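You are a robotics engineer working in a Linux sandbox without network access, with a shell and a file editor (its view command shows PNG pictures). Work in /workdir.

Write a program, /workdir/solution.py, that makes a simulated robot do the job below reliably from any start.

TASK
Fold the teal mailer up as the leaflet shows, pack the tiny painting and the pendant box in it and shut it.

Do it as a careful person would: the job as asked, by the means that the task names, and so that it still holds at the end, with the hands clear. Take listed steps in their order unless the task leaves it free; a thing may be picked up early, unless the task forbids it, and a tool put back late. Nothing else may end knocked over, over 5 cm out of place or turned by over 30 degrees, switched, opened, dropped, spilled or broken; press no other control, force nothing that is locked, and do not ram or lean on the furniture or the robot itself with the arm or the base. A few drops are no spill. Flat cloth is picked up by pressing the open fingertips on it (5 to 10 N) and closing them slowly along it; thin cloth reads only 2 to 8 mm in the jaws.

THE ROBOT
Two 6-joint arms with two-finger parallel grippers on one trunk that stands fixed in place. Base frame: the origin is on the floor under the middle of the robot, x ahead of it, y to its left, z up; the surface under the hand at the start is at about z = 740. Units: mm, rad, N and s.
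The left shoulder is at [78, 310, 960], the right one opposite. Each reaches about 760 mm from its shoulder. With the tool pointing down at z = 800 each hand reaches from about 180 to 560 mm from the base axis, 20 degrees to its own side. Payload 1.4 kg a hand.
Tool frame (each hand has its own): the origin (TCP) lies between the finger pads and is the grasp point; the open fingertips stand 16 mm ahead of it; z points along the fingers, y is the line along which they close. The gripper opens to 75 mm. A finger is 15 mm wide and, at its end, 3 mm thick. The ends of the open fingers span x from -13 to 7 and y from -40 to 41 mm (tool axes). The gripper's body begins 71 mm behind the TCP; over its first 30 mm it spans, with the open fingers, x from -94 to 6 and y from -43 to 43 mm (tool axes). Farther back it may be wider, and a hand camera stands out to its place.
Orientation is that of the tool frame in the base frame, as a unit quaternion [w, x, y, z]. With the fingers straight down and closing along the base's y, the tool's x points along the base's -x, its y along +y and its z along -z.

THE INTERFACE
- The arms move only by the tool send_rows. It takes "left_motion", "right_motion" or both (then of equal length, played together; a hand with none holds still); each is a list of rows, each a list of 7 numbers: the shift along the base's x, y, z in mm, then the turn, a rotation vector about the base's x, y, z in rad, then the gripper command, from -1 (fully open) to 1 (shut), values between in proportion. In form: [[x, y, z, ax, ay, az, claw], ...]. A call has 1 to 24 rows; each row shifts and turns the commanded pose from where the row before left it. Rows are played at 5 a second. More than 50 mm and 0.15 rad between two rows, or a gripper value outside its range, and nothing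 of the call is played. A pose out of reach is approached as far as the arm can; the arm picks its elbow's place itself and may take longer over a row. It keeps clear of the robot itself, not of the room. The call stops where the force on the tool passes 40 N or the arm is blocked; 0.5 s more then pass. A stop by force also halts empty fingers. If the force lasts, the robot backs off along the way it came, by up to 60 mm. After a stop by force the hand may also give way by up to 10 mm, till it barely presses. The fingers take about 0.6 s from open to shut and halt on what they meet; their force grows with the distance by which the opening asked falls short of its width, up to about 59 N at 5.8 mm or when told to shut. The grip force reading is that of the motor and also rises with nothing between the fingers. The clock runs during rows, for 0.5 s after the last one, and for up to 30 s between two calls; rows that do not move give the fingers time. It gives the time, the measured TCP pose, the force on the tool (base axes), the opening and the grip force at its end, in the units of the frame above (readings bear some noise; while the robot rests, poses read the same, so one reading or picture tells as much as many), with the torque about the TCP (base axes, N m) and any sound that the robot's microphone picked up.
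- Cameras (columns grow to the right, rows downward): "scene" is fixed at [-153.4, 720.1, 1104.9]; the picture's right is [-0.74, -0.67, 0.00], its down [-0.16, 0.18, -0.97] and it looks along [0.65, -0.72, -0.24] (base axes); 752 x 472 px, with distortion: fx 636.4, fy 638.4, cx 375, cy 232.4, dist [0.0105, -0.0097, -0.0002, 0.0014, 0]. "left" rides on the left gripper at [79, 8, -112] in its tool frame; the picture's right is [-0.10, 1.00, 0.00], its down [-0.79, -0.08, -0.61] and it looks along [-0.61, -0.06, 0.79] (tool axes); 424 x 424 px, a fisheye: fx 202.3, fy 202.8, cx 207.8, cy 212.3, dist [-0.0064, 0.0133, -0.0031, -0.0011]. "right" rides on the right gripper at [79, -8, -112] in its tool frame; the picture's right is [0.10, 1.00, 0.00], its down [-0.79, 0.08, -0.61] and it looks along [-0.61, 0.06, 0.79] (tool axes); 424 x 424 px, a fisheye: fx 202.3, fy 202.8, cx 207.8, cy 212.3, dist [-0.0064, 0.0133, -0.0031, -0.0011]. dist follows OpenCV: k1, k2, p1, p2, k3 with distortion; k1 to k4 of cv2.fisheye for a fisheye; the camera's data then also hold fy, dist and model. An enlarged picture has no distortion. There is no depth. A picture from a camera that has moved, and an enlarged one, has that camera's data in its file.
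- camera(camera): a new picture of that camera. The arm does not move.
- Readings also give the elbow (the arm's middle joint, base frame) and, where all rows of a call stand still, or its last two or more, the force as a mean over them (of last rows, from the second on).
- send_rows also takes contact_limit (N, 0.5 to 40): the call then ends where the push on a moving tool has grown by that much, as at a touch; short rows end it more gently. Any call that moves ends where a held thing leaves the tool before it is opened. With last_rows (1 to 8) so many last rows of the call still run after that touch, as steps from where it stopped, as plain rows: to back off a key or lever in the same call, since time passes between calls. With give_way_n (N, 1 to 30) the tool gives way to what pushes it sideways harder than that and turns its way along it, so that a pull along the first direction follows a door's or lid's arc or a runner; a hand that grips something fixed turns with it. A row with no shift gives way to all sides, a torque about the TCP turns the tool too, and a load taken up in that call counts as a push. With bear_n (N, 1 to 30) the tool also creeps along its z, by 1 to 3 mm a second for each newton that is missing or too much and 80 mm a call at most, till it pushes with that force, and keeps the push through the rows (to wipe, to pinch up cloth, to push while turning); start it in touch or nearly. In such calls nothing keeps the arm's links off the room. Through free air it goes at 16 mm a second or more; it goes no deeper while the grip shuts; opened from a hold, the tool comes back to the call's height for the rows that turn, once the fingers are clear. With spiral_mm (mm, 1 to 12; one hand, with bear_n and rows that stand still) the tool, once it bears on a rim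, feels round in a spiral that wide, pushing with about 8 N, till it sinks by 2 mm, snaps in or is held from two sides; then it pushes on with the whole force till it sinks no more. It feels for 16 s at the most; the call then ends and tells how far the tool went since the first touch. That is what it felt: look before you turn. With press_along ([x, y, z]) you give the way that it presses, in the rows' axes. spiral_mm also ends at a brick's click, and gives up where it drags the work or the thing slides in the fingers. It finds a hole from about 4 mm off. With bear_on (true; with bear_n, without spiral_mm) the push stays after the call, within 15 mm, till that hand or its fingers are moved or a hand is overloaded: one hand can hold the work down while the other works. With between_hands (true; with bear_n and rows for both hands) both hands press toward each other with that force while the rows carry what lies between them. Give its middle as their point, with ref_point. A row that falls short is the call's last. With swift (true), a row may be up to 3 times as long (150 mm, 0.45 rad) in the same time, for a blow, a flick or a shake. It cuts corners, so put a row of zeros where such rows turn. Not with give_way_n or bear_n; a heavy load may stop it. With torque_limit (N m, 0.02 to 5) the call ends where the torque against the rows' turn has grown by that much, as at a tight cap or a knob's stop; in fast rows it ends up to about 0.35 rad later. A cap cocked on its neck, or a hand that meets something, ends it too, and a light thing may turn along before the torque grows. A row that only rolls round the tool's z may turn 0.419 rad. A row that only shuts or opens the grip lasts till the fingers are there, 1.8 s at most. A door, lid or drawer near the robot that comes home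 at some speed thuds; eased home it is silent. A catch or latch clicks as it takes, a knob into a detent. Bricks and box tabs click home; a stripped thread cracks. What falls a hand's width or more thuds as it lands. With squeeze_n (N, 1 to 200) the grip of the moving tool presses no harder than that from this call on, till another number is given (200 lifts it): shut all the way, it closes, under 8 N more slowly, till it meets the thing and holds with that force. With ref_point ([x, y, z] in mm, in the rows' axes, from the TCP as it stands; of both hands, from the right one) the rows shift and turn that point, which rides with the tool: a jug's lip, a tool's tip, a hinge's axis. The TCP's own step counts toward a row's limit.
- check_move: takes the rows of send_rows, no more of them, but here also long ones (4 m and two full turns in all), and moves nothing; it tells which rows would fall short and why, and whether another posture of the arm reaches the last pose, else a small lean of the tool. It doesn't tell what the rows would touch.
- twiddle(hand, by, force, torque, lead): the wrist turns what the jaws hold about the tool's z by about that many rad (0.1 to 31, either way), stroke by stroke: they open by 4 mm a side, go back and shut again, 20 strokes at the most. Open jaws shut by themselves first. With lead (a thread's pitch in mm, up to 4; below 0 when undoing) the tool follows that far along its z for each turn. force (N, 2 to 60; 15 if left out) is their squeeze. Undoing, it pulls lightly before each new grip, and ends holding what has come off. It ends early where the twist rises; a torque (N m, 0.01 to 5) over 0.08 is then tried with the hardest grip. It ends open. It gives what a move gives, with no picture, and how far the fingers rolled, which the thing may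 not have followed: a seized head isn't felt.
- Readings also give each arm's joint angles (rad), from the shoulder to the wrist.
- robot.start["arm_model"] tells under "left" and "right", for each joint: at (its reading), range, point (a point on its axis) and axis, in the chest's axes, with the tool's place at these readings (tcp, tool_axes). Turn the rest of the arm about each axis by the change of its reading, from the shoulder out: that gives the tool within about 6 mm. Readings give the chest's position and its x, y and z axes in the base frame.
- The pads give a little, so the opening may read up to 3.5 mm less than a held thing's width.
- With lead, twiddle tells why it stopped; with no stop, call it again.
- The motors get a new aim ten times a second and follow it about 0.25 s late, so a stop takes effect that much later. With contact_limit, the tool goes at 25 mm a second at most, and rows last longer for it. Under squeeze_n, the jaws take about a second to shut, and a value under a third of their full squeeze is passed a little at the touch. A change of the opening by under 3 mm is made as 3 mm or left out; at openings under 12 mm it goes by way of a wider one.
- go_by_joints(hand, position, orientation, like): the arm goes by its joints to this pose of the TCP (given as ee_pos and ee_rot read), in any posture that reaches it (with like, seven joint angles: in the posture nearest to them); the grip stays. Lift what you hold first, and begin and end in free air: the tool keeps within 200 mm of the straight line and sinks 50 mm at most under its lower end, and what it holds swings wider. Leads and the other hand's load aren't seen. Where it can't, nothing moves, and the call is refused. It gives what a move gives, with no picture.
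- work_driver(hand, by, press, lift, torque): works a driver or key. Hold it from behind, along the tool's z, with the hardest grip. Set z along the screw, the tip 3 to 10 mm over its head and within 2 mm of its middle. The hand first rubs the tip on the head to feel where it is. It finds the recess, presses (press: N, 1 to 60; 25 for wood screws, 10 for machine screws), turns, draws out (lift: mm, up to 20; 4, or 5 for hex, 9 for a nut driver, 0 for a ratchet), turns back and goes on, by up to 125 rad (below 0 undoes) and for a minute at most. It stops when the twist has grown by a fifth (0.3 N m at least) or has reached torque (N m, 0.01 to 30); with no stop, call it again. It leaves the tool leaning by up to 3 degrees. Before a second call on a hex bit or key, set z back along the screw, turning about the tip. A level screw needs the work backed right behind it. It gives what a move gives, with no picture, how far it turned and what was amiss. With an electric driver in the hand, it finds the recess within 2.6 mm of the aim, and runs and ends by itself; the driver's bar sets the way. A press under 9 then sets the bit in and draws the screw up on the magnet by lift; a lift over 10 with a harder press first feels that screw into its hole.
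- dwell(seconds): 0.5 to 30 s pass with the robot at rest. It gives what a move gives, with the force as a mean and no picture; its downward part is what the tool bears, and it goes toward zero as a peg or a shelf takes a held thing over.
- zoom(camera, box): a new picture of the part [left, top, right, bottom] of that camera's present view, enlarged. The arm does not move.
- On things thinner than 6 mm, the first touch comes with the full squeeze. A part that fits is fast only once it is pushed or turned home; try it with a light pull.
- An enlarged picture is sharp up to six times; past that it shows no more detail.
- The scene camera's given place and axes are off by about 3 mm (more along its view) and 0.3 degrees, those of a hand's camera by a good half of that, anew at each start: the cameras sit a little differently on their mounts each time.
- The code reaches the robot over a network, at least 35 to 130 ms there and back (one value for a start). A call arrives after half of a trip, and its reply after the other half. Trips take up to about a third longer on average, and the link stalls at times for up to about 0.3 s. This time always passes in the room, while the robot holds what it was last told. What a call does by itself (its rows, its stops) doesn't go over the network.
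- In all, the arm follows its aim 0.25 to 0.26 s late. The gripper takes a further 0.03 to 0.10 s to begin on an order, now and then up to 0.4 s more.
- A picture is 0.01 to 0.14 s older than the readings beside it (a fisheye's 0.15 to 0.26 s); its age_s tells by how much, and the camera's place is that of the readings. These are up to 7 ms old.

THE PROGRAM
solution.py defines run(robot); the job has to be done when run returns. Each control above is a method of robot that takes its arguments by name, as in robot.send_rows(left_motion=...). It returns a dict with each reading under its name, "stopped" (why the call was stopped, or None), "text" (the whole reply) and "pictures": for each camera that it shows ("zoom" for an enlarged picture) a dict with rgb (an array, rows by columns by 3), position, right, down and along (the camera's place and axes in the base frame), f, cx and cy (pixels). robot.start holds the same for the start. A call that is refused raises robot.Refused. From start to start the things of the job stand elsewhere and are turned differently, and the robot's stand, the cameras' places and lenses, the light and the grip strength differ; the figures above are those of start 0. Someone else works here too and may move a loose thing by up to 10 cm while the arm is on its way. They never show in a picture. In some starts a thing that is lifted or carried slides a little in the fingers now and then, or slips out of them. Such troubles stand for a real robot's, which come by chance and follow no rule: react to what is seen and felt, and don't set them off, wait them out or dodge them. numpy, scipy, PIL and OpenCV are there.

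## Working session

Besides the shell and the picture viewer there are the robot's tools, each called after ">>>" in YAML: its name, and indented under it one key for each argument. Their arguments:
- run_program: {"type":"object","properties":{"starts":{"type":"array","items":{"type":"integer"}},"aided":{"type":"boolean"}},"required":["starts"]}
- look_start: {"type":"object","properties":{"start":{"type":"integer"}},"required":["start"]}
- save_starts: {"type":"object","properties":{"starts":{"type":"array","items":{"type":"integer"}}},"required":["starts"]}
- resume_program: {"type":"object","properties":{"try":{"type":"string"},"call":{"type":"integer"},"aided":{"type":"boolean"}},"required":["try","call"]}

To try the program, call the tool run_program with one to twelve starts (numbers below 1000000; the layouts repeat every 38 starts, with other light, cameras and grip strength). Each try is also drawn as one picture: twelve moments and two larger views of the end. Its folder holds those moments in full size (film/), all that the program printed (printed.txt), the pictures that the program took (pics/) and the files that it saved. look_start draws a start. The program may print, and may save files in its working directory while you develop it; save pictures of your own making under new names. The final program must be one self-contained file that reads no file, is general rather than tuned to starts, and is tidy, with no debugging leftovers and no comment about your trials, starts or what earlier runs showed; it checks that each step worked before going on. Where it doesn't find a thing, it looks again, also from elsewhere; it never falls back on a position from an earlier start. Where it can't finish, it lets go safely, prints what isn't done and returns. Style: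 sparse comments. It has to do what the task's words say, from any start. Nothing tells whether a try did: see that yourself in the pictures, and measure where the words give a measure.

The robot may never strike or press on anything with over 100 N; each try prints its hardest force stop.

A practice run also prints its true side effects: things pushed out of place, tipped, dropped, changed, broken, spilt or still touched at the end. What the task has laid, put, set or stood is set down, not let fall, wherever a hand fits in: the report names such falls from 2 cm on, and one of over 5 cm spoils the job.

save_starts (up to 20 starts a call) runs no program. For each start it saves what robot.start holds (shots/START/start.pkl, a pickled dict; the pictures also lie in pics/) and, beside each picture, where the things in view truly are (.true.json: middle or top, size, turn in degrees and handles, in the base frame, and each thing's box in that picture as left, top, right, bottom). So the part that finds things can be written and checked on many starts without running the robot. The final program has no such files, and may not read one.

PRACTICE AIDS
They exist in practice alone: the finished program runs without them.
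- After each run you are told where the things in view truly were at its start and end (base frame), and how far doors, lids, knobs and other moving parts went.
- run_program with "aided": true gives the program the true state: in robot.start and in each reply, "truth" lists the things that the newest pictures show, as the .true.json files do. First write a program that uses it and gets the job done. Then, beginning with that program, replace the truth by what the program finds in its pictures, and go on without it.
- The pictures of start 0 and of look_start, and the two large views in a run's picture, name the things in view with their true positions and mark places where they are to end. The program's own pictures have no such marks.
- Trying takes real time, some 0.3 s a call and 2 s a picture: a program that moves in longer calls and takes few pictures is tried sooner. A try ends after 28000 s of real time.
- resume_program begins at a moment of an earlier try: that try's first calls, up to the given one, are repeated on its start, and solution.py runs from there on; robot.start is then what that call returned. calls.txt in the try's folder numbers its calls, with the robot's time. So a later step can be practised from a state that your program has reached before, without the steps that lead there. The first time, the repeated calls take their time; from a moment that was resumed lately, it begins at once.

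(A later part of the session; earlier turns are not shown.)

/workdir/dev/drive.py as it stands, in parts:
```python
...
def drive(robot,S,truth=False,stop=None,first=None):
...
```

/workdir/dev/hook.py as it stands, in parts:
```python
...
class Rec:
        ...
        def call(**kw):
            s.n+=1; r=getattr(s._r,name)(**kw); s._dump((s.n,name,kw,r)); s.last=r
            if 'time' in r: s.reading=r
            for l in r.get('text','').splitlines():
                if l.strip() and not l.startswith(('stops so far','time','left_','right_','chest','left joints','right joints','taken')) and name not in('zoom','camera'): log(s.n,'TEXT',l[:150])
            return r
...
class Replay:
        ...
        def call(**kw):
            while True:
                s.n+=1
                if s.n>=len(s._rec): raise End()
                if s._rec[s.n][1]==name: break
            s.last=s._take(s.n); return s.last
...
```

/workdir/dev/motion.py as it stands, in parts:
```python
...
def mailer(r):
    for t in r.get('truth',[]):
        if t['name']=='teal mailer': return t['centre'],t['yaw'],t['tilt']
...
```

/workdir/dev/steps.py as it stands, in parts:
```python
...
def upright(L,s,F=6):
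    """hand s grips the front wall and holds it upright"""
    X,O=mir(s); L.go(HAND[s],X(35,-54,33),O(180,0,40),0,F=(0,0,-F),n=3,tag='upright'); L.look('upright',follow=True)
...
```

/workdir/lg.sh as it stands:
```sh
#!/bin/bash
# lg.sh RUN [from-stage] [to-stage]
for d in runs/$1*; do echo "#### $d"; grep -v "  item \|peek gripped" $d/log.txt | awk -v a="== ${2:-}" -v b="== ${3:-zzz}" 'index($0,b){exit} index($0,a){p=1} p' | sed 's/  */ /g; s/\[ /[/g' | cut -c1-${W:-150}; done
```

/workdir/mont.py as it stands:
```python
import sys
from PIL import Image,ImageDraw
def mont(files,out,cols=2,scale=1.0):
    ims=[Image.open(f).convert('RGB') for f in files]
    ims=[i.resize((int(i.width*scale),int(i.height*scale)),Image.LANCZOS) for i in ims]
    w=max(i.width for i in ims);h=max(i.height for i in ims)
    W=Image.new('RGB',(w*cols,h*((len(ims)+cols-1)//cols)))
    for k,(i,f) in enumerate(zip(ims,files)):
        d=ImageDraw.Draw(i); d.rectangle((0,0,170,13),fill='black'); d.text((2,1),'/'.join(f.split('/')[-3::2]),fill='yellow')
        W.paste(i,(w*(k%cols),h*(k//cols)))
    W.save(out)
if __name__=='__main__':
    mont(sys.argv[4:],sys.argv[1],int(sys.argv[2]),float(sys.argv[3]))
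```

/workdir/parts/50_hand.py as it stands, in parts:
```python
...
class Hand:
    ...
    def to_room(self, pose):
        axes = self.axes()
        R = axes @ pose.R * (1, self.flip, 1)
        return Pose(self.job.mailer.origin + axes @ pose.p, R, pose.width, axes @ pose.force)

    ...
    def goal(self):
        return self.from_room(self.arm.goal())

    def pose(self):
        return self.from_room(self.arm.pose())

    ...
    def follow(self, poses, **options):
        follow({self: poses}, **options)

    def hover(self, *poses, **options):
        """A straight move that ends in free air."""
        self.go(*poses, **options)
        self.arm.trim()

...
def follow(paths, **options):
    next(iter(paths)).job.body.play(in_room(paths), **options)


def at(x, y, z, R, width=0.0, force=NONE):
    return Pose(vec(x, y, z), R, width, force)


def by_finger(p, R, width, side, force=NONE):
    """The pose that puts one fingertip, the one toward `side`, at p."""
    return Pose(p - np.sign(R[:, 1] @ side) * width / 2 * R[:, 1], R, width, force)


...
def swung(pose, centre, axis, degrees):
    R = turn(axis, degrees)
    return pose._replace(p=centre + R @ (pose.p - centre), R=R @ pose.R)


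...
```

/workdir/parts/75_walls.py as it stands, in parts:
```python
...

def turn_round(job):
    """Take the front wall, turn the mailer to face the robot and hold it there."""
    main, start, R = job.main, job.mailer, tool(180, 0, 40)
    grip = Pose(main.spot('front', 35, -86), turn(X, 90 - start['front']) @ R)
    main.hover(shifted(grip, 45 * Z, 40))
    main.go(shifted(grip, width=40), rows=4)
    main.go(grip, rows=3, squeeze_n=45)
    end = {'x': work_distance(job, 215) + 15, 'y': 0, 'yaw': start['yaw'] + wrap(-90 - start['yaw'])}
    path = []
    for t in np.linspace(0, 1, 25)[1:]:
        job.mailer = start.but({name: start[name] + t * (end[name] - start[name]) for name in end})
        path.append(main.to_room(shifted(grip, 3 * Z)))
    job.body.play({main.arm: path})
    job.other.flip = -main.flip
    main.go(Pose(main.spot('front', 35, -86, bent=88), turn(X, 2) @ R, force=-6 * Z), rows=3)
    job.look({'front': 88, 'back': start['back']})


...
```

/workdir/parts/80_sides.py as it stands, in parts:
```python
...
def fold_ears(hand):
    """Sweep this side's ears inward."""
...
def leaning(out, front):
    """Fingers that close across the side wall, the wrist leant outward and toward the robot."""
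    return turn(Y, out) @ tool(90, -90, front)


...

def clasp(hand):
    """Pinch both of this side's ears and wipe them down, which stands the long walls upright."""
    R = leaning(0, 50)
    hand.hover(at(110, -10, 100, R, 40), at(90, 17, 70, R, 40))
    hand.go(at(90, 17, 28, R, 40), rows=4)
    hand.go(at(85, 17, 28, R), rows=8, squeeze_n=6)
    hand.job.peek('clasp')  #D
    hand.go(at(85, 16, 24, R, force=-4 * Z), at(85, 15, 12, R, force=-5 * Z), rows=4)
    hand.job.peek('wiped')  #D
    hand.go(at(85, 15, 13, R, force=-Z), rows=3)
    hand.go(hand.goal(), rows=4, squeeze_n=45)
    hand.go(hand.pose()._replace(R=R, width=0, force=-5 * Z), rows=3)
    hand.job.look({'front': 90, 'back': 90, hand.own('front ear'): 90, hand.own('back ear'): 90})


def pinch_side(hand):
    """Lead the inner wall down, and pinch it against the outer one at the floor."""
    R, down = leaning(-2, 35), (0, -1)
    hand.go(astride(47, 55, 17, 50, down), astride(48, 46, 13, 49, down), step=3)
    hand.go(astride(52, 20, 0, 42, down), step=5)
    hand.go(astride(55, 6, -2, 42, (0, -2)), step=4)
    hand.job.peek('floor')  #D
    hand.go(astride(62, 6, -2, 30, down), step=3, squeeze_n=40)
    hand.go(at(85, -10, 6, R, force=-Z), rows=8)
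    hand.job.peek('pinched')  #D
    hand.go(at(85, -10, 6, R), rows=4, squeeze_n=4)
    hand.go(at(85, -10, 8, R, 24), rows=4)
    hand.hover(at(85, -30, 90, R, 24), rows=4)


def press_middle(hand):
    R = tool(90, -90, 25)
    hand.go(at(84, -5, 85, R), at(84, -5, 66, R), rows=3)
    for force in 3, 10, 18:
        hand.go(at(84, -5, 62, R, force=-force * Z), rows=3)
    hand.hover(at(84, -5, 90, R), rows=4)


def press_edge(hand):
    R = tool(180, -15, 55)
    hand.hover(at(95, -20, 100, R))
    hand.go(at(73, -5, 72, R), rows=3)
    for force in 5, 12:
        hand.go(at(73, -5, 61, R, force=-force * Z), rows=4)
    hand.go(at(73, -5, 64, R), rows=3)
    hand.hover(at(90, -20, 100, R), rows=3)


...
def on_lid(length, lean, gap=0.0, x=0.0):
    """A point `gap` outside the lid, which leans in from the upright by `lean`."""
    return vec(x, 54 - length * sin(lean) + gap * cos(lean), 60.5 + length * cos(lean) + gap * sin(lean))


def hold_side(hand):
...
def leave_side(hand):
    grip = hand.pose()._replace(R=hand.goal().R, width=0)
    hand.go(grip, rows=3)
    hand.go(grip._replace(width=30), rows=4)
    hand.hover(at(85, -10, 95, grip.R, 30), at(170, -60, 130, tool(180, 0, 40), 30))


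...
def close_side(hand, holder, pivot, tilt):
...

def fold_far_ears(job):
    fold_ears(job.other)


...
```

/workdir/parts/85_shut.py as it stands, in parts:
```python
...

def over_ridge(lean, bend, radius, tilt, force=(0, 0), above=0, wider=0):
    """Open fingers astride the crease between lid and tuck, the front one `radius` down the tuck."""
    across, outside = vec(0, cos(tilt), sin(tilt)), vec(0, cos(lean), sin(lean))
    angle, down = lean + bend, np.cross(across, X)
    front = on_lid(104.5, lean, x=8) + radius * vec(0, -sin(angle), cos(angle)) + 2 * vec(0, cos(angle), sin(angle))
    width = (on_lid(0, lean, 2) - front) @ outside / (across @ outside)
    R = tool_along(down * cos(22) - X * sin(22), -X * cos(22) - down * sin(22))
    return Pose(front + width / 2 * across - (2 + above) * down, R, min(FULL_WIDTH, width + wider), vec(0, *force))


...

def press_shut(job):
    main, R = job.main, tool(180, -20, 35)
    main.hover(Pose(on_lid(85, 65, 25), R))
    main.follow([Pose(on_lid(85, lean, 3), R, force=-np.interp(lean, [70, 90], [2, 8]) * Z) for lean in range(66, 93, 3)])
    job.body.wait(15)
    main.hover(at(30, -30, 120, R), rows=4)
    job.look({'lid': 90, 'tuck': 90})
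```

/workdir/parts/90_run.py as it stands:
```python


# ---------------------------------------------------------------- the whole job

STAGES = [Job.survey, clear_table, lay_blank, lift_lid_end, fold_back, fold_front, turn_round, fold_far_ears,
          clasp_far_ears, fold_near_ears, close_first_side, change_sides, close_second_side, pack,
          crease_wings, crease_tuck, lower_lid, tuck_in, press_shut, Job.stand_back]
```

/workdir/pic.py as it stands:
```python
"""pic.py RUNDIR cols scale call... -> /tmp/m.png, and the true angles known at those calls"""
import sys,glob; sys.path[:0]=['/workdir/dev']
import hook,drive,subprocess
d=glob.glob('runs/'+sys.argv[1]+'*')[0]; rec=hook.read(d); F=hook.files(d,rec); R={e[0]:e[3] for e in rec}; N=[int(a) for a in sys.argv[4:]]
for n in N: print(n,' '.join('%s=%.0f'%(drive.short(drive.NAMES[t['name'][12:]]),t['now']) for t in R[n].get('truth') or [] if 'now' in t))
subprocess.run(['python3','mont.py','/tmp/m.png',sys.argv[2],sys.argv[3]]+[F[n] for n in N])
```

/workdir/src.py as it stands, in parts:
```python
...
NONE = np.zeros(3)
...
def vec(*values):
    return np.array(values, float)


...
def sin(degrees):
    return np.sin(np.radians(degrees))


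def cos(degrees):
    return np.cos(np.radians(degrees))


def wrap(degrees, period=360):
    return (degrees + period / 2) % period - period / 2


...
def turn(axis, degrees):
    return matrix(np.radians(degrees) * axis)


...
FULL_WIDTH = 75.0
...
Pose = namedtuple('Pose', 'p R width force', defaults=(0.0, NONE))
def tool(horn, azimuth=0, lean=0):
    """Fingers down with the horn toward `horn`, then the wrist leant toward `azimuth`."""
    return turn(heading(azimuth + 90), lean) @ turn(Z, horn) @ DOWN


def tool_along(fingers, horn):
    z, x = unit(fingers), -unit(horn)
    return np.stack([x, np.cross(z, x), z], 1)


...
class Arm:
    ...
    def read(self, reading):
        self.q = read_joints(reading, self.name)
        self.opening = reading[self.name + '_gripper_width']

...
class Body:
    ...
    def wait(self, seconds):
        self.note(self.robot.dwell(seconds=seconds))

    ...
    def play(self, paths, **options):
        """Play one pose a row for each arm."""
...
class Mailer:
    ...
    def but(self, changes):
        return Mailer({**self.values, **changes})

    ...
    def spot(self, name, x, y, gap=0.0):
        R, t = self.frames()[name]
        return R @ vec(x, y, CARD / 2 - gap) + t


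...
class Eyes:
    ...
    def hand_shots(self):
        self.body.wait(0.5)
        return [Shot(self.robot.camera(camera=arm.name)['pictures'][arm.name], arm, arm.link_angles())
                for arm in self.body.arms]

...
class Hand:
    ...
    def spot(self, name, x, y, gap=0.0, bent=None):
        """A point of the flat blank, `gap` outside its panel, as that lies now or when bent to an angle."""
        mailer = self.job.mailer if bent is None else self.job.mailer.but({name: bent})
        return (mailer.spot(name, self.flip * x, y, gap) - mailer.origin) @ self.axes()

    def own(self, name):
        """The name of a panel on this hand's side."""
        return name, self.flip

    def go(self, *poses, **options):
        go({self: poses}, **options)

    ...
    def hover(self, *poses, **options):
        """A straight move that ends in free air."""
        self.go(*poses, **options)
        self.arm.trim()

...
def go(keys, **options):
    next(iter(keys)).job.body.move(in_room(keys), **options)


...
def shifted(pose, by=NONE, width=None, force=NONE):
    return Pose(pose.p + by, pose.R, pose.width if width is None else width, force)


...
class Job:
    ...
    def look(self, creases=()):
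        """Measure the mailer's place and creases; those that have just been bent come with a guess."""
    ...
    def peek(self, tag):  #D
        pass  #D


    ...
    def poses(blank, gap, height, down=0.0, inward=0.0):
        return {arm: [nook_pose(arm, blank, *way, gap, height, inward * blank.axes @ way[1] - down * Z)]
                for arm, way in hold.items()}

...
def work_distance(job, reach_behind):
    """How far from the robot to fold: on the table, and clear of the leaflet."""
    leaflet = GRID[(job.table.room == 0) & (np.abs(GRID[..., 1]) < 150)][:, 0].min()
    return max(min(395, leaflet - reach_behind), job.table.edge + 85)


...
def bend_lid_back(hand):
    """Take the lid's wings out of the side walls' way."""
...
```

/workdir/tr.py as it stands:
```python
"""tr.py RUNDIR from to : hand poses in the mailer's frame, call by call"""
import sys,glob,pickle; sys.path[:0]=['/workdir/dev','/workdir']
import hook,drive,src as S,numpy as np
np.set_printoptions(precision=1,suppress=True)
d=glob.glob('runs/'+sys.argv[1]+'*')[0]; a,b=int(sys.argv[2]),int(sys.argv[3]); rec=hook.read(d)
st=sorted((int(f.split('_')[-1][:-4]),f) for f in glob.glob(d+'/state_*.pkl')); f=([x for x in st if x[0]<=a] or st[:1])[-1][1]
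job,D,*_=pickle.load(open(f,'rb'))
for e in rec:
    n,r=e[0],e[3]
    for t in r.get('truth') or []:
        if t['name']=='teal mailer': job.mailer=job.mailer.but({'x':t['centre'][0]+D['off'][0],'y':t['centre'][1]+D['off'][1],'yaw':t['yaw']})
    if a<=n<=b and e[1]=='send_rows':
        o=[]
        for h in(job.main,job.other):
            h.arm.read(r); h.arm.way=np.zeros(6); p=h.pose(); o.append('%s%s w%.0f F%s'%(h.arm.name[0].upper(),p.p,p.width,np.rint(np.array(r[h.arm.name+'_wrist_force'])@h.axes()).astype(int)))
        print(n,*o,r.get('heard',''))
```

```bash
cd /workdir && python3 pic.py 069_start43 3 0.7 270 274 275 276 && cp /tmp/m.png /tmp/m1.png && python3 pic.py 069_start44 3 0.7 249 253 254 && python3 -c "
from PIL import Image
a,b=Image.open('/tmp/m1.png'),Image.open('/tmp/m.png'); c=Image.new('RGB',(max(a.width,b.width),a.height+b.height)); c.paste(a,(0,0)); c.paste(b,(0,a.height)); c.save('/tmp/m.png'); print(c.size)"
```

```text
270 fe+=31 fe-=91 be-=92 o-=1 t-=0 o+=0 t+=0 front=91 be+=80 i-=-0 back=82 i+=-0
274 fe-=89 be-=90 o-=1 t-=0 fe+=15 i+=-0 t+=0 front=91 i-=-0 back=82 w-=0 o+=0
275 fe-=89 be-=90 o-=1 t-=0 fe+=15 i+=-0 t+=0 front=91 i-=-0 back=82 w-=0 o+=0
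276 fe-=89 be-=90 o-=1 t-=0 fe+=15 i+=-0 t+=0 front=91 i-=-0 back=82 w-=0 o+=0
249 fe-=72 fe+=92 be+=92 o+=1 o-=0 t+=0 t-=0 be-=76 i-=-0 front=90 back=85 i+=-0
253 fe+=92 be+=92 o+=1 t+=0 i-=-0 t-=0 fe-=40 front=90 back=85 i+=-0 o-=0 w+=0
254 fe+=92 be+=92 o+=1 t+=0 i-=-0 t-=0 fe-=40 front=90 back=85 i+=-0 o-=0 w+=0
(1578, 990)
```

View /tmp/m.png

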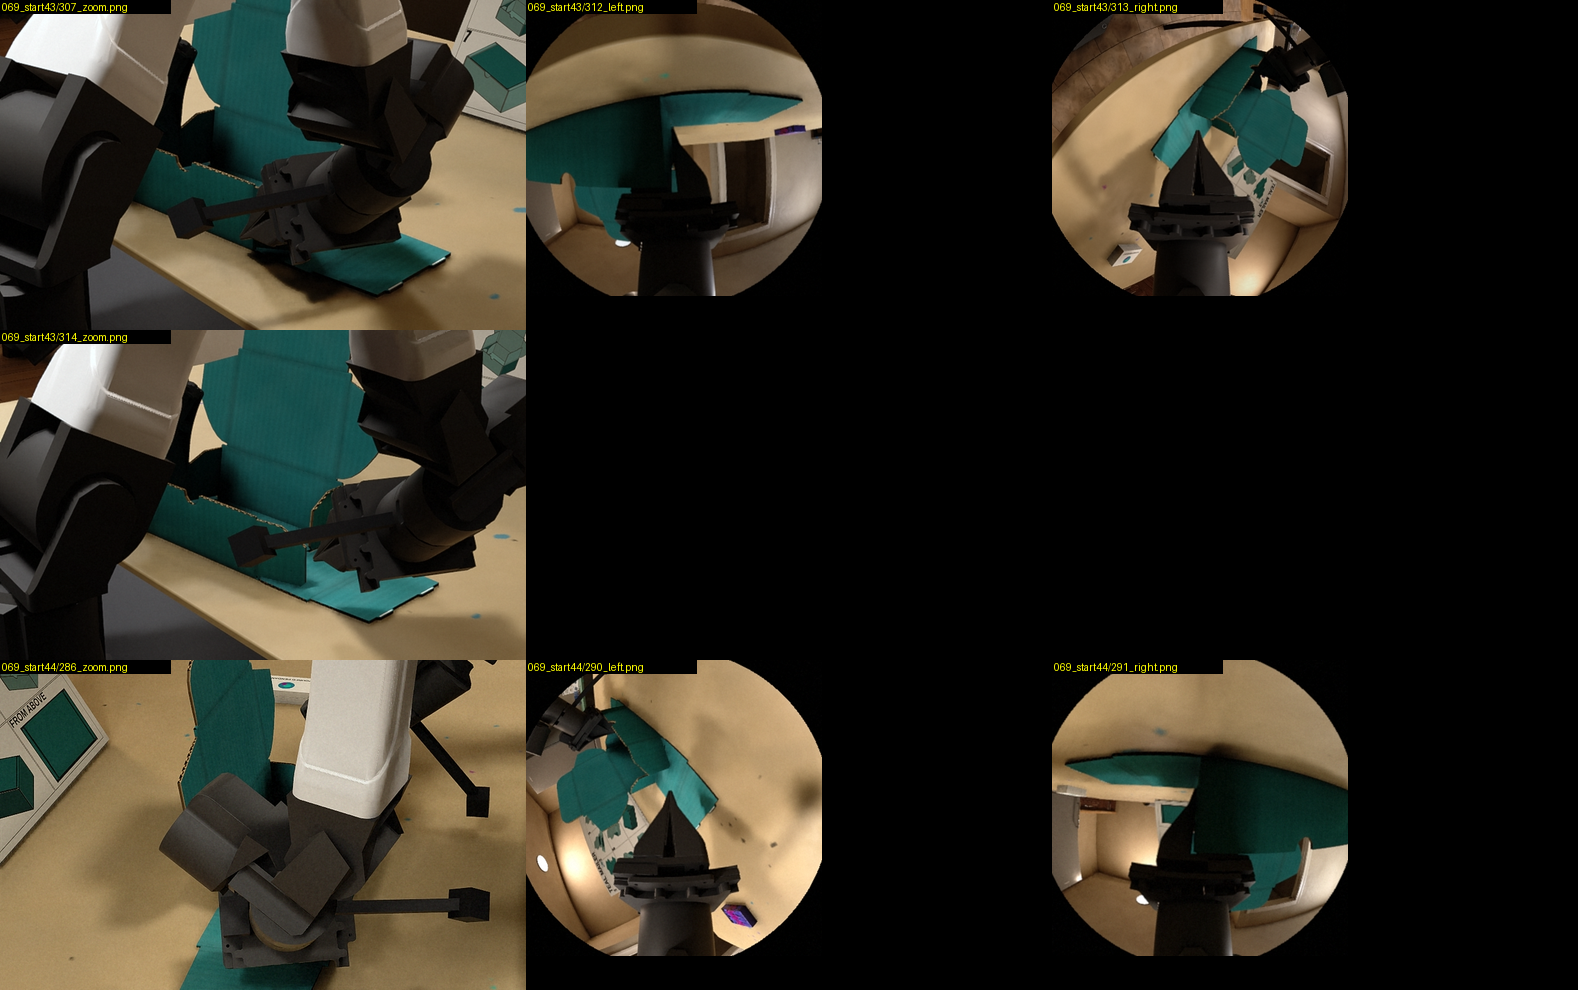

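```bash
cd /workdir && ls runs/069_start43/state_*.pkl | tr '\n' ' '; sed -n 245,250p runs/069_start43/calls.txt | cut -c1-120; cat > dev/exp.py <<'E'
import src as S
from src import *
def fold_near_ears(job):
    hand=job.main; bend_lid_back(hand)
    for name, y, azimuths in (hand.own('back ear'), 73, (5, -40)), (hand.own('front ear'), -73, (-28, -15)):
        path = []
        for a in range(-30, 150, 8):
            azimuth = np.interp(a, [0, 135], azimuths)
            path.append(Pose(hand.spot(name, 119, y, 7, a), tool(azimuth + 90, azimuth, 55)))
        hand.hover(shifted(path[0], vec(45, 0, 60)))
        hand.go(path[0], rows=3)
        if y>0: hand.go(*path, step=12)
        else:
            job.peek('start')
            for i in range(0,len(path),3):
                hand.go(*path[i:i+3], step=12); job.peek('a%d'%(8*i-14))
                if i in(6,9): job.eyes.hand_shots()
        job.peek('ear')  #D
        job.body.wait(10)
        hand.hover(*path[:10:-3], shifted(path[10], vec(60, 0, 30)), step=12)
        job.look({name: 78})
S.STAGES=[globals().get(f.__name__,f) for f in S.STAGES]
E
cat > solution.py <<'E'
import sys; sys.path[:0]=['/workdir/dev','/workdir']
import src, drive, exp
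def run(robot): drive.drive(robot,src,truth=True,stop='fold_near_ears')
E
```

```text
runs/069_start43/state_110.pkl runs/069_start43/state_150.pkl runs/069_start43/state_166.pkl runs/069_start43/state_196.pkl runs/069_start43/state_206.pkl runs/069_start43/state_227.pkl runs/069_start43/state_247.pkl runs/069_start43/state_277.pkl runs/069_start43/state_314.pkl runs/069_start43/state_330.pkl runs/069_start43/state_370.pkl runs/069_start43/state_40.pkl runs/069_start43/state_420.pkl runs/069_start43/state_435.pkl runs/069_start43/state_461.pkl runs/069_start43/state_475.pkl runs/069_start43/state_505.pkl runs/069_start43/state_514.pkl runs/069_start43/state_72.pkl 245 356.9 s camera
246 356.9 s zoom
247 358.6 s dwell
248 362.2 s send_rows
249 365.0 s send_rows
250 365.1 s zoom
```

>>> resume_program:
  try: "069_start43"
  call: 247
  aided: true

```text
start 43: the program ran to its end; ended at 430 s after 51 calls; force stops 0; side effects: post box left front ear is still touched; post box left back ear is still touched; picture: runs/070_start43/film.png
truly, at the start (base frame, mm): teal mailer middle [424.0, -20.0, 741.0], turned -95.0 degrees; tiny painting middle [520.0, 313.0, 748.0], turned -130.0 degrees; teal mailer inside top [428.0, -20.0, 743.0], turned -95.0 degrees; pendant box middle [666.0, -204.0, 749.0], turned -121.0 degrees; teal mailer right inner wall middle [408.0, -202.0, 741.0], turned to 0.0 degrees (shut 90.0, open 0.0); teal mailer right wall top middle [411.0, -170.0, 741.0], turned to 0.0 degrees (shut 90.0, open 0.0); teal mailer left inner wall middle [440.0, 163.0, 741.0], turned to 0.0 degrees (shut 90.0, open 0.0); teal mailer right outer wall middle [414.0, -137.0, 741.0], turned to -0.0 degrees (shut 90.0, open 0.0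); teal mailer right front ear middle [333.0, -121.0, 741.0], turned to -0.0 degrees (shut 90.0, open 0.0)
truly, at the end (base frame, mm): teal mailer middle [410.0, 7.0, 741.0], turned -83.0 degrees; tiny painting middle [523.0, 398.0, 748.0], turned -180.0 degrees; pendant box middle [510.0, -398.0, 749.0], turned -180.0 degrees; teal mailer left front ear middle [370.0, 89.0, 769.0], turned to 89.3 degrees (shut 90.0, open 0.0); teal mailer left back ear middle [434.0, 96.0, 773.0], turned to 89.9 degrees (shut 90.0, open 0.0); teal mailer left outer wall middle [396.0, 125.0, 742.0], turned to 0.8 degrees (shut 90.0, open 0.0); teal mailer left wall top middle [392.0, 157.0, 742.0], turned to 0.0 degrees (shut 90.0, open 0.0); teal mailer right front ear middle [375.0, -105.0, 770.0], turned to 15.1 degrees (shut 90.0, open 0.0); teal mailer right inner wall middle [431.0, -175.0, 742.0], turned to -0.0 degrees (shut 90.0, open 0.0); teal mailer right wall top middle [427.0, -143.0, 742.0], turned to 0.0 degrees (shut 90.0, open 0.0); teal mailer front wall middle [356.0, 1.0, 771.0], turned to 90.6 degrees (shut 90.0, open 0.0); teal mailer left inner wall middle [389.0, 189.0, 743.0], turned to -0.0 degrees (shut 90.0, open 0.0); teal mailer back wall middle [467.0, 14.0, 771.0], turned to 81.9 degrees (shut 90.0, open 0.0); teal mailer left lid wing middle [471.0, 114.0, 852.0], turned to 0.0 degrees (shut 90.0, open 0.0); teal mailer right outer wall middle [423.0, -110.0, 742.0], turned to 0.1 degrees (shut 90.0, open 0.0); teal mailer lid middle [482.0, 16.0, 851.0], turned to -3.2 degrees (shut 90.0, open 0.0)
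truly, parts that move: teal mailer right inner wall turns from 90 (shut) to 0 (open) degrees: 0 at the start, 0 to 0 on the way, -0 at the end; teal mailer right wall top turns from 90 (shut) to 0 (open) degrees: 0 at the start, 0 to 0.1 on the way, 0 at the end; teal mailer left inner wall turns from 90 (shut) to 0 (open) degrees: 0 at the start, 0 to 0 on the way, -0 at the end; teal mailer right outer wall turns from 90 (shut) to 0 (open) degrees: -0 at the start, -0.1 to 0.1 on the way, 0.1 at the end; teal mailer right front ear turns from 90 (shut) to 0 (open) degrees: -0 at the start, -6.8 to 30.6 on the way, 15.1 at the end; teal mailer left wall top turns from 90 (shut) to 0 (open) degrees: 0 at the start, 0 to 0.1 on the way, 0 at the end; teal mailer left front ear turns from 90 (shut) to 0 (open) degrees: -0 at the start, -6.8 to 143.4 on the way, 89.3 at the end; teal mailer right back ear turns from 90 (shut) to 0 (open) degrees: 0 at the start, -8.4 to 134.1 on the way, 79.4 at the end
```

```bash
cd /workdir && cat runs/070*/log.txt | cut -c1-170; grep -n "camera" runs/070*/calls.txt | tail -8 | tr '\n' ' '
```

```text
resumed /workdir/runs/069_start43/state_247.key.npy 0.0
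247 == fold_near_ears t=359
250   peek lid back d[4 -3 3] t0 fe-=89 be-=89 lid=-15 | R[ 59  95 125] e[-1 -5 -4] w0 L[84 10 17] e[ 0 -2 -1] w2
256   look [403, -4, -87] t0 lid=-3 | err 0.8 -0.9 0.1 
260   peek ear d[-6 2 -3] t0 fe-=92 be+=134 be-=91 | R[62 23 21] e[ 1 -9 -3] w0 L[86 10 17] e[ 0 -3  0] w2
266   look [398, -2, -90] t0 be+=80 | err 1.1 -1.0 0.3 
269   peek start d[0 0 0] t0  | R[111 -85  20] e[ 0 -8 -1] w0 L[85 10 17] e[ 1 -3  0] w2
271   peek a-14 d[0 0 0] t0  | R[118 -69  22] e[1 0 1] w0 L[85 10 17] e[ 1 -3  0] w2
273   peek a10 d[0 0 1] t0 fe+=7 | R[119 -57  23] e[ 0 -2  3] w0 L[84 10 17] e[ 0 -3  0] w2
275   peek a34 d[2 -1 2] t0 fe+=18 fe-=90 | R[116 -44  22] e[-1 -4  2] w0 L[85 10 17] e[ 1 -3 -1] w2
280   peek a58 d[6 -1 5] t0 fe+=22 be-=89 | R[108 -38  19] e[-1 -9 -1] w0 L[85  9 17] e[ 1 -4 -1] w2
285   peek a82 d[9 2 6] t0 fe+=26 | R[ 98 -35  16] e[  1 -14  -4] w0 L[87 10 17] e[ 3 -3 -1] w2
287   peek a106 d[12 6 7] t0 fe+=28 | R[ 86 -36  14] e[  4 -17  -6] w0 L[90 11 17] e[ 6 -2  0] w2
289   peek a130 d[14 9 8] t0 fe+=31 | R[ 79 -36  15] e[ 11 -12  -5] w0 L[93 12 17] e[ 9 -1 -1] w2
291   peek a154 d[15 17 7] t0 be-=92 | R[ 71 -35  15] e[11 -6 -6] w0 L[99 14 17] e[15  1 -1] w2
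292   peek ear d[15 17 7] t0  | R[ 71 -35  15] e[11 -6 -6] w0 L[99 14 17] e[15  1 -1] w2
298   look [410, 7, -83] t0 fe+=15 be-=90 | err 0.5 -1.1 -0.5 fe++63
END 298 t=430
264:264 399.1 s camera 265:265 399.1 s camera 277:277 407.8 s camera 278:278 407.9 s camera 282:282 410.2 s camera 283:283 410.2 s camera 296:296 430.0 s camera 297:297 430.1 s camera 
```

```bash
cd /workdir
python3 - <<'E'
p='parts/50_hand.py'; s=open(p).read()
s=s.replace('''    def hover(self, *poses''','''    def track(self, poses, lead=NONE):
        """Follow a path against a load, leading the hand by as much as it lags. Gives the last lead."""
        for pair in zip(poses[::2], poses[1::2]):
            self.follow([pose._replace(p=pose.p + lead) for pose in pair])
            lead = np.clip(lead + 0.7 * (pair[1].p - self.pose().p), -20, 20)
        return lead

    def hover(self, *poses''')
open(p,'w').write(s)

p='parts/75_walls.py'; s=open(p).read()
a=s.index('def turn_round(job):')
s=s[:a]+'''def front_grip(hand, angle, force=NONE):
    return Pose(hand.spot('front', 35, -86, bent=angle), turn(X, 90 - angle) @ tool(180, 0, 40), force=force)


def take_front(hand):
    grip = front_grip(hand, hand.job.mailer['front'])
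    hand.hover(shifted(grip, 45 * Z, 40))
    hand.go(shifted(grip, width=40), rows=4)
    hand.go(grip, rows=3, squeeze_n=45)
    return grip


def hold_front(hand):
    hand.go(front_grip(hand, 88, -6 * Z), rows=3)
    hand.job.look({'front': 88, 'back': hand.job.mailer['back']})


def leave_front(hand):
    grip = hand.pose()._replace(R=hand.goal().R, width=30)
    hand.go(grip, rows=3)
    hand.hover(shifted(grip, vec(45, 0, 70)), at(200, -60, 130, tool(180, 0, 40)))


def turn_round(job):
    """Take the front wall, turn the mailer to face the robot and hold it there."""
    main, start = job.main, job.mailer
    grip = take_front(main)
    end = {'x': work_distance(job, 215) + 15, 'y': 0, 'yaw': start['yaw'] + wrap(-90 - start['yaw'])}
    path = []
    for t in np.linspace(0, 1, 25)[1:]:
        job.mailer = start.but({name: start[name] + t * (end[name] - start[name]) for name in end})
        path.append(main.to_room(shifted(grip, 3 * Z)))
    job.body.play({main.arm: path})
    job.other.flip = -main.flip
    hold_front(main)
'''
open(p,'w').write(s)

p='parts/80_sides.py'; s=open(p).read()
s=s.replace('''    for name, y, azimuths in (hand.own('back ear'), 73, (5, -40)), (hand.own('front ear'), -73, (-28, -15)):
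        path = []
        for a in range(-30, 150, 8):
''','''    for name, y, azimuths in (hand.own('back ear'), 73, (5, -40)), (hand.own('front ear'), -73, (-28, -15)):
        path = []
        for a in range(-30, 142, 8):
''')
a,b=s.index('def clasp(hand):'),s.index('def pinch_side(hand):')
s=s[:a]+'''def clasp(hand):
    """Pinch both of this side's ears and wipe them down, which stands the long walls upright."""
    R = leaning(0, 50)
    hand.hover(at(110, -10, 100, R, 44), at(92, 18, 70, R, 44))
    hand.go(at(92, 18, 33, R, 44), rows=4)
    hand.go(at(85, 18, 33, R), rows=8, squeeze_n=6)
    hand.job.peek('clasp')  #D
    hand.track([at(85, y, z, R, force=-force * Z) for y, z, force in np.linspace((17, 30, 3), (12, 13, 7), 6)])
    hand.job.peek('wiped')  #D
    hand.go(hand.pose()._replace(R=R, width=0, force=-5 * Z), rows=6, squeeze_n=45)
    hand.job.look({'front': 90, 'back': 90, hand.own('front ear'): 90, hand.own('back ear'): 90})


'''+s[b:]
a,b=s.index("    hand.go(at(85, -10, 8, R, 24), rows=4)"),s.index('def press_edge(hand):')
s=s[:a]+'''    hand.go(at(85, -10, 8, R, 24), rows=4)


def seat_side(hand):
    """Wipe the inner wall down in a light pinch, which sinks its tabs into the slots."""
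    R = leaning(-2, 35)
    hand.go(at(85, -10, 26, R, 24), rows=3)
    hand.job.peek('let go')  #D
    hand.go(at(85, -10, 26, R), rows=7, squeeze_n=6)
    hand.track([at(85, -10, z, R, force=-force * Z) for z, force in np.linspace((24, 4), (14, 9), 4)])
    hand.job.peek('seated')  #D
    hand.go(hand.pose()._replace(R=R, width=0, force=-3 * Z), rows=3)
    hand.go(shifted(hand.goal(), width=24), rows=4)
    hand.hover(at(85, -30, 90, R, 24), rows=4)


'''+s[b:]
s=s.replace('''    pinch_side(hand)
    job.look(side''','''    pinch_side(hand)
    seat_side(hand)
    job.look(side''')
a=s.index('def fold_far_ears(job):')
s=s[:a]+'''def fold_first_ears(job):
    fold_ears(job.other)
    leave_front(job.main)
    job.look({'front': 82})
    job.main, job.other = job.other, job.main
    take_front(job.main)
    hold_front(job.main)


def fold_second_ears(job):
    fold_ears(job.other)


def stand_walls_up(job):
    clasp(job.other)
    leave_front(job.main)
    job.look({'front': 90, 'back': 90})
    bend_lid_back(job.main)


def close_first_side(job):
    close_side(job.main, job.other, 214, 8)


def change_sides(job):
    leave_side(job.other)
    job.look({job.other.own('front ear'): 80, job.other.own('back ear'): 80, 'front': 90, 'back': 90})
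    hold_side(job.main)


def close_second_side(job):
    close_side(job.other, job.main, 90, 12)
    leave_side(job.main)
'''
open(p,'w').write(s)

p='parts/85_shut.py'; s=open(p).read()
a,b=s.index('def over_ridge('),s.index('def press_shut(job):')
s=s[:a]+'''def lid_lean(job):
    return job.mailer['lid'] + job.mailer['back'] - 90


def over_ridge(lean, bend, tilt, width=None, force=NONE):
    """Fingers astride the crease between lid and tuck, the front one on the tuck; with no width, the other on the lid."""
    across, outside = vec(0, cos(tilt), sin(tilt)), vec(0, cos(lean), sin(lean))
    angle, down = lean + bend, np.cross(across, X)
    front = on_lid(104.5, lean, x=4) + 38 * vec(0, -sin(angle), cos(angle)) + 2 * vec(0, cos(angle), sin(angle))
    width = width or min(FULL_WIDTH, (on_lid(0, lean, 2) - front) @ outside / (across @ outside))
    R = tool_along(down * cos(22) - X * sin(22), -X * cos(22) - down * sin(22))
    return Pose(front + width / 2 * across - 2 * down, R, width, force)


def tuck_in(job):
    """Bend the tuck under and lower it behind the front wall, while the other hand steadies the mailer."""
    main, other = job.main, job.other
    main.go(shifted(main.goal(), vec(55, 0, 12)), rows=3)
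    above = shifted(over_ridge(45, 62, 0, FULL_WIDTH), 40 * Z)
    main.hover(above._replace(p=vec(110, -15, 175)), above)
    job.look({'lid': 45, 'tuck': 62})
    lean, bend = lid_lean(job), job.mailer['tuck']
    main.go(over_ridge(lean, bend, 0, FULL_WIDTH, -Z), rows=5)
    other.hover(shifted(other.goal(), vec(60, 0, 10)), rows=3)
    job.look({'lid': 45, 'tuck': 62})
    R = tool(90, -10, 55)
    other.hover(at(125, -10, 85, R))
    other.go(at(85, -10, 72, R), at(85, -10, 64, R, force=-8 * Z), rows=4)
    job.look({'lid': 45, 'tuck': 62})
    lead = main.track([over_ridge(lean, bend, 0, FULL_WIDTH, vec(0, push, -1.5))
                       for lean, bend, push in np.linspace((lean, bend + 4, 0.5), (47, 116, 3), 12)])
    job.peek('bent')  #D
    job.look({'lid': 47, 'tuck': 112})
    lead = main.track([over_ridge(lean, 114, 1.1 * (lean - 47), force=vec(0, 2.5, -2.5))
                       for lean in np.linspace(48, 67, 10)], lead)
    job.peek('entered')  #D
    grip = over_ridge(67, 114, 22)
    finger = grip.p + grip.width / 2 * vec(0, cos(22), sin(22))
    level = over_ridge(45, 62, 0).R
    press = [by_finger(swung(grip._replace(p=finger), on_lid(0, 0), X, a).p, level, FULL_WIDTH, Y, -4 * Z) for a in range(2, 20, 3)]
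    main.go(press[0], rows=4)
    job.peek('freed')  #D
    main.follow(press[1:])
    job.peek('lowered')  #D
    main.hover(shifted(press[0], 40 * Z), rows=3)
    other.go(at(85, -10, 66, R), rows=3)
    other.hover(at(150, -10, 100, R))
    job.look({'lid': 78, 'tuck': 95})


'''+s[b:]
s=s.replace('''    main.hover(Pose(on_lid(85, 65, 25), R))''','''    main.hover(Pose(on_lid(85, 70, 25), R))''').replace("for lean in range(66, 93, 3)])","for lean in range(72, 93, 3)])")
open(p,'w').write(s)
p='parts/90_run.py'; s=open(p).read()
s=s.replace('''fold_far_ears,
          clasp_far_ears, fold_near_ears,''','''fold_first_ears,
          fold_second_ears, stand_walls_up,''')
open(p,'w').write(s)
E
cp dev/wrapper.py solution.py; cat solution.py; python3 build.py && python3 dry3.py "[(395,180,290,760)]"; ./lg.sh 069_start43 lift_lid_end turn_round
```

```text
import sys; sys.path[:0]=['/workdir/dev','/workdir']
import src, drive
def run(robot): drive.drive(robot,src,truth=True)
395 180
  lift_lid_end       reach 0.49 plat 115 table -25 xmax 500 gap 202 rows 69
  fold_back          reach 0.33 plat 115 table -25 xmax 526 gap 29 rows 80
  fold_front         reach 0.33 plat 39 table -10 xmax 526 gap 15 rows 128
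  turn_round         reach 0.38 plat 26 table 44 xmax 498 gap 93 rows 38
  fold_first_ears    reach 0.36 plat 32 table -4 xmax 597 gap 96 rows 133
  fold_second_ears   reach 0.36 plat 32 table -4 xmax 597 gap 96 rows 99
  stand_walls_up     reach 0.41 plat 69 table -3 xmax 521 gap 40 rows 87
  close_first_side   reach 0.48 plat 55 table -0 xmax 478 gap 23 rows 137
  change_sides       reach 0.53 plat 63 table 4 xmax 437 gap 99 rows 56
  close_second_side  reach 0.48 plat 55 table 12 xmax 485 gap 21 rows 176
  pack               reach 0.71 plat 82 table 43 xmax 570 gap 121 rows 193
  crease_wings       reach 0.50 plat 104 table 101 xmax 534 gap 53 rows 68
  crease_tuck        reach 0.28 plat 60 table 31 xmax 537 gap 30 rows 85
  lower_lid          reach 0.36 plat 76 table 88 xmax 517 gap 84 rows 47
  tuck_in            reach 0.52 plat 100 table 35 xmax 499 gap 70 rows 84
  press_shut         reach 0.58 plat 110 table 82 xmax 492 gap 131 rows 14
  stand_back         reach 0.72 plat 138 table 124 xmax 492 gap 202 rows 13
#### runs/069_start43
110 == lift_lid_end t=128
115 look [388, 67, -180] t0 | err -0.5 -0.4 0.1 
123 peek flicked d[0 0 0] t0 | R[-3 158 118] e[-3 -35 3] w75 L[6 -24 2] e[6 -4 -3] w0
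129 look [388, 67, -180] t0 | err -0.7 -0.3 0.0 
135 look [388, 69, -180] t0 | err -1.3 -0.7 0.0 
143 peek flicked d[0 0 0] t0 back=4 tuck=6 lid=42 | R[2 181 120] e[2 -12 5] w75 L[4 -26 1] e[4 -6 -4] w0
149 look [388, 69, -180] t0 back=-0 tuck=1 lid=12 | err -1.5 -0.9 0.0 
150 == fold_back t=172
154 peek in d[0 0 0] t0 back=8 lid=38 | R[1 129 24] e[1 6 -4] w0 L[3 -26 2] e[3 -6 -3] w0
157 peek pressed d[0 1 0] t0 be+=-4 be-=-4 back=137 lid=11 | R[-2 9 44] e[-2 -4 10] w0 L[3 -27 1] e[3 -7 -4] w0
165 look [387, 71, -180] t0 be+=-1 be-=-1 back=83 lid=19 | err 0.3 2.2 0.1 
166 == fold_front t=212
171 peek rocked d[-1 -17 0] t7 back=70 tuck=-2 | R[2 117 176] e[2 6 -2] w2 L[-31 -151 38] e[0 -3 -2] w0
181 look [387, 64, -180] t4 back=79 | err -0.1 0.4 0.2 front+12 back-5
187 peek pressed d[0 -1 0] t0 front=136 back=75 | R[10 16 6] e[5 4 1] w0 L[-25 -24 32] e[0 -3 -3] w0
195 look [383, 61, -180] t0 front=82 | err -0.4 -2.2 0.3 
```

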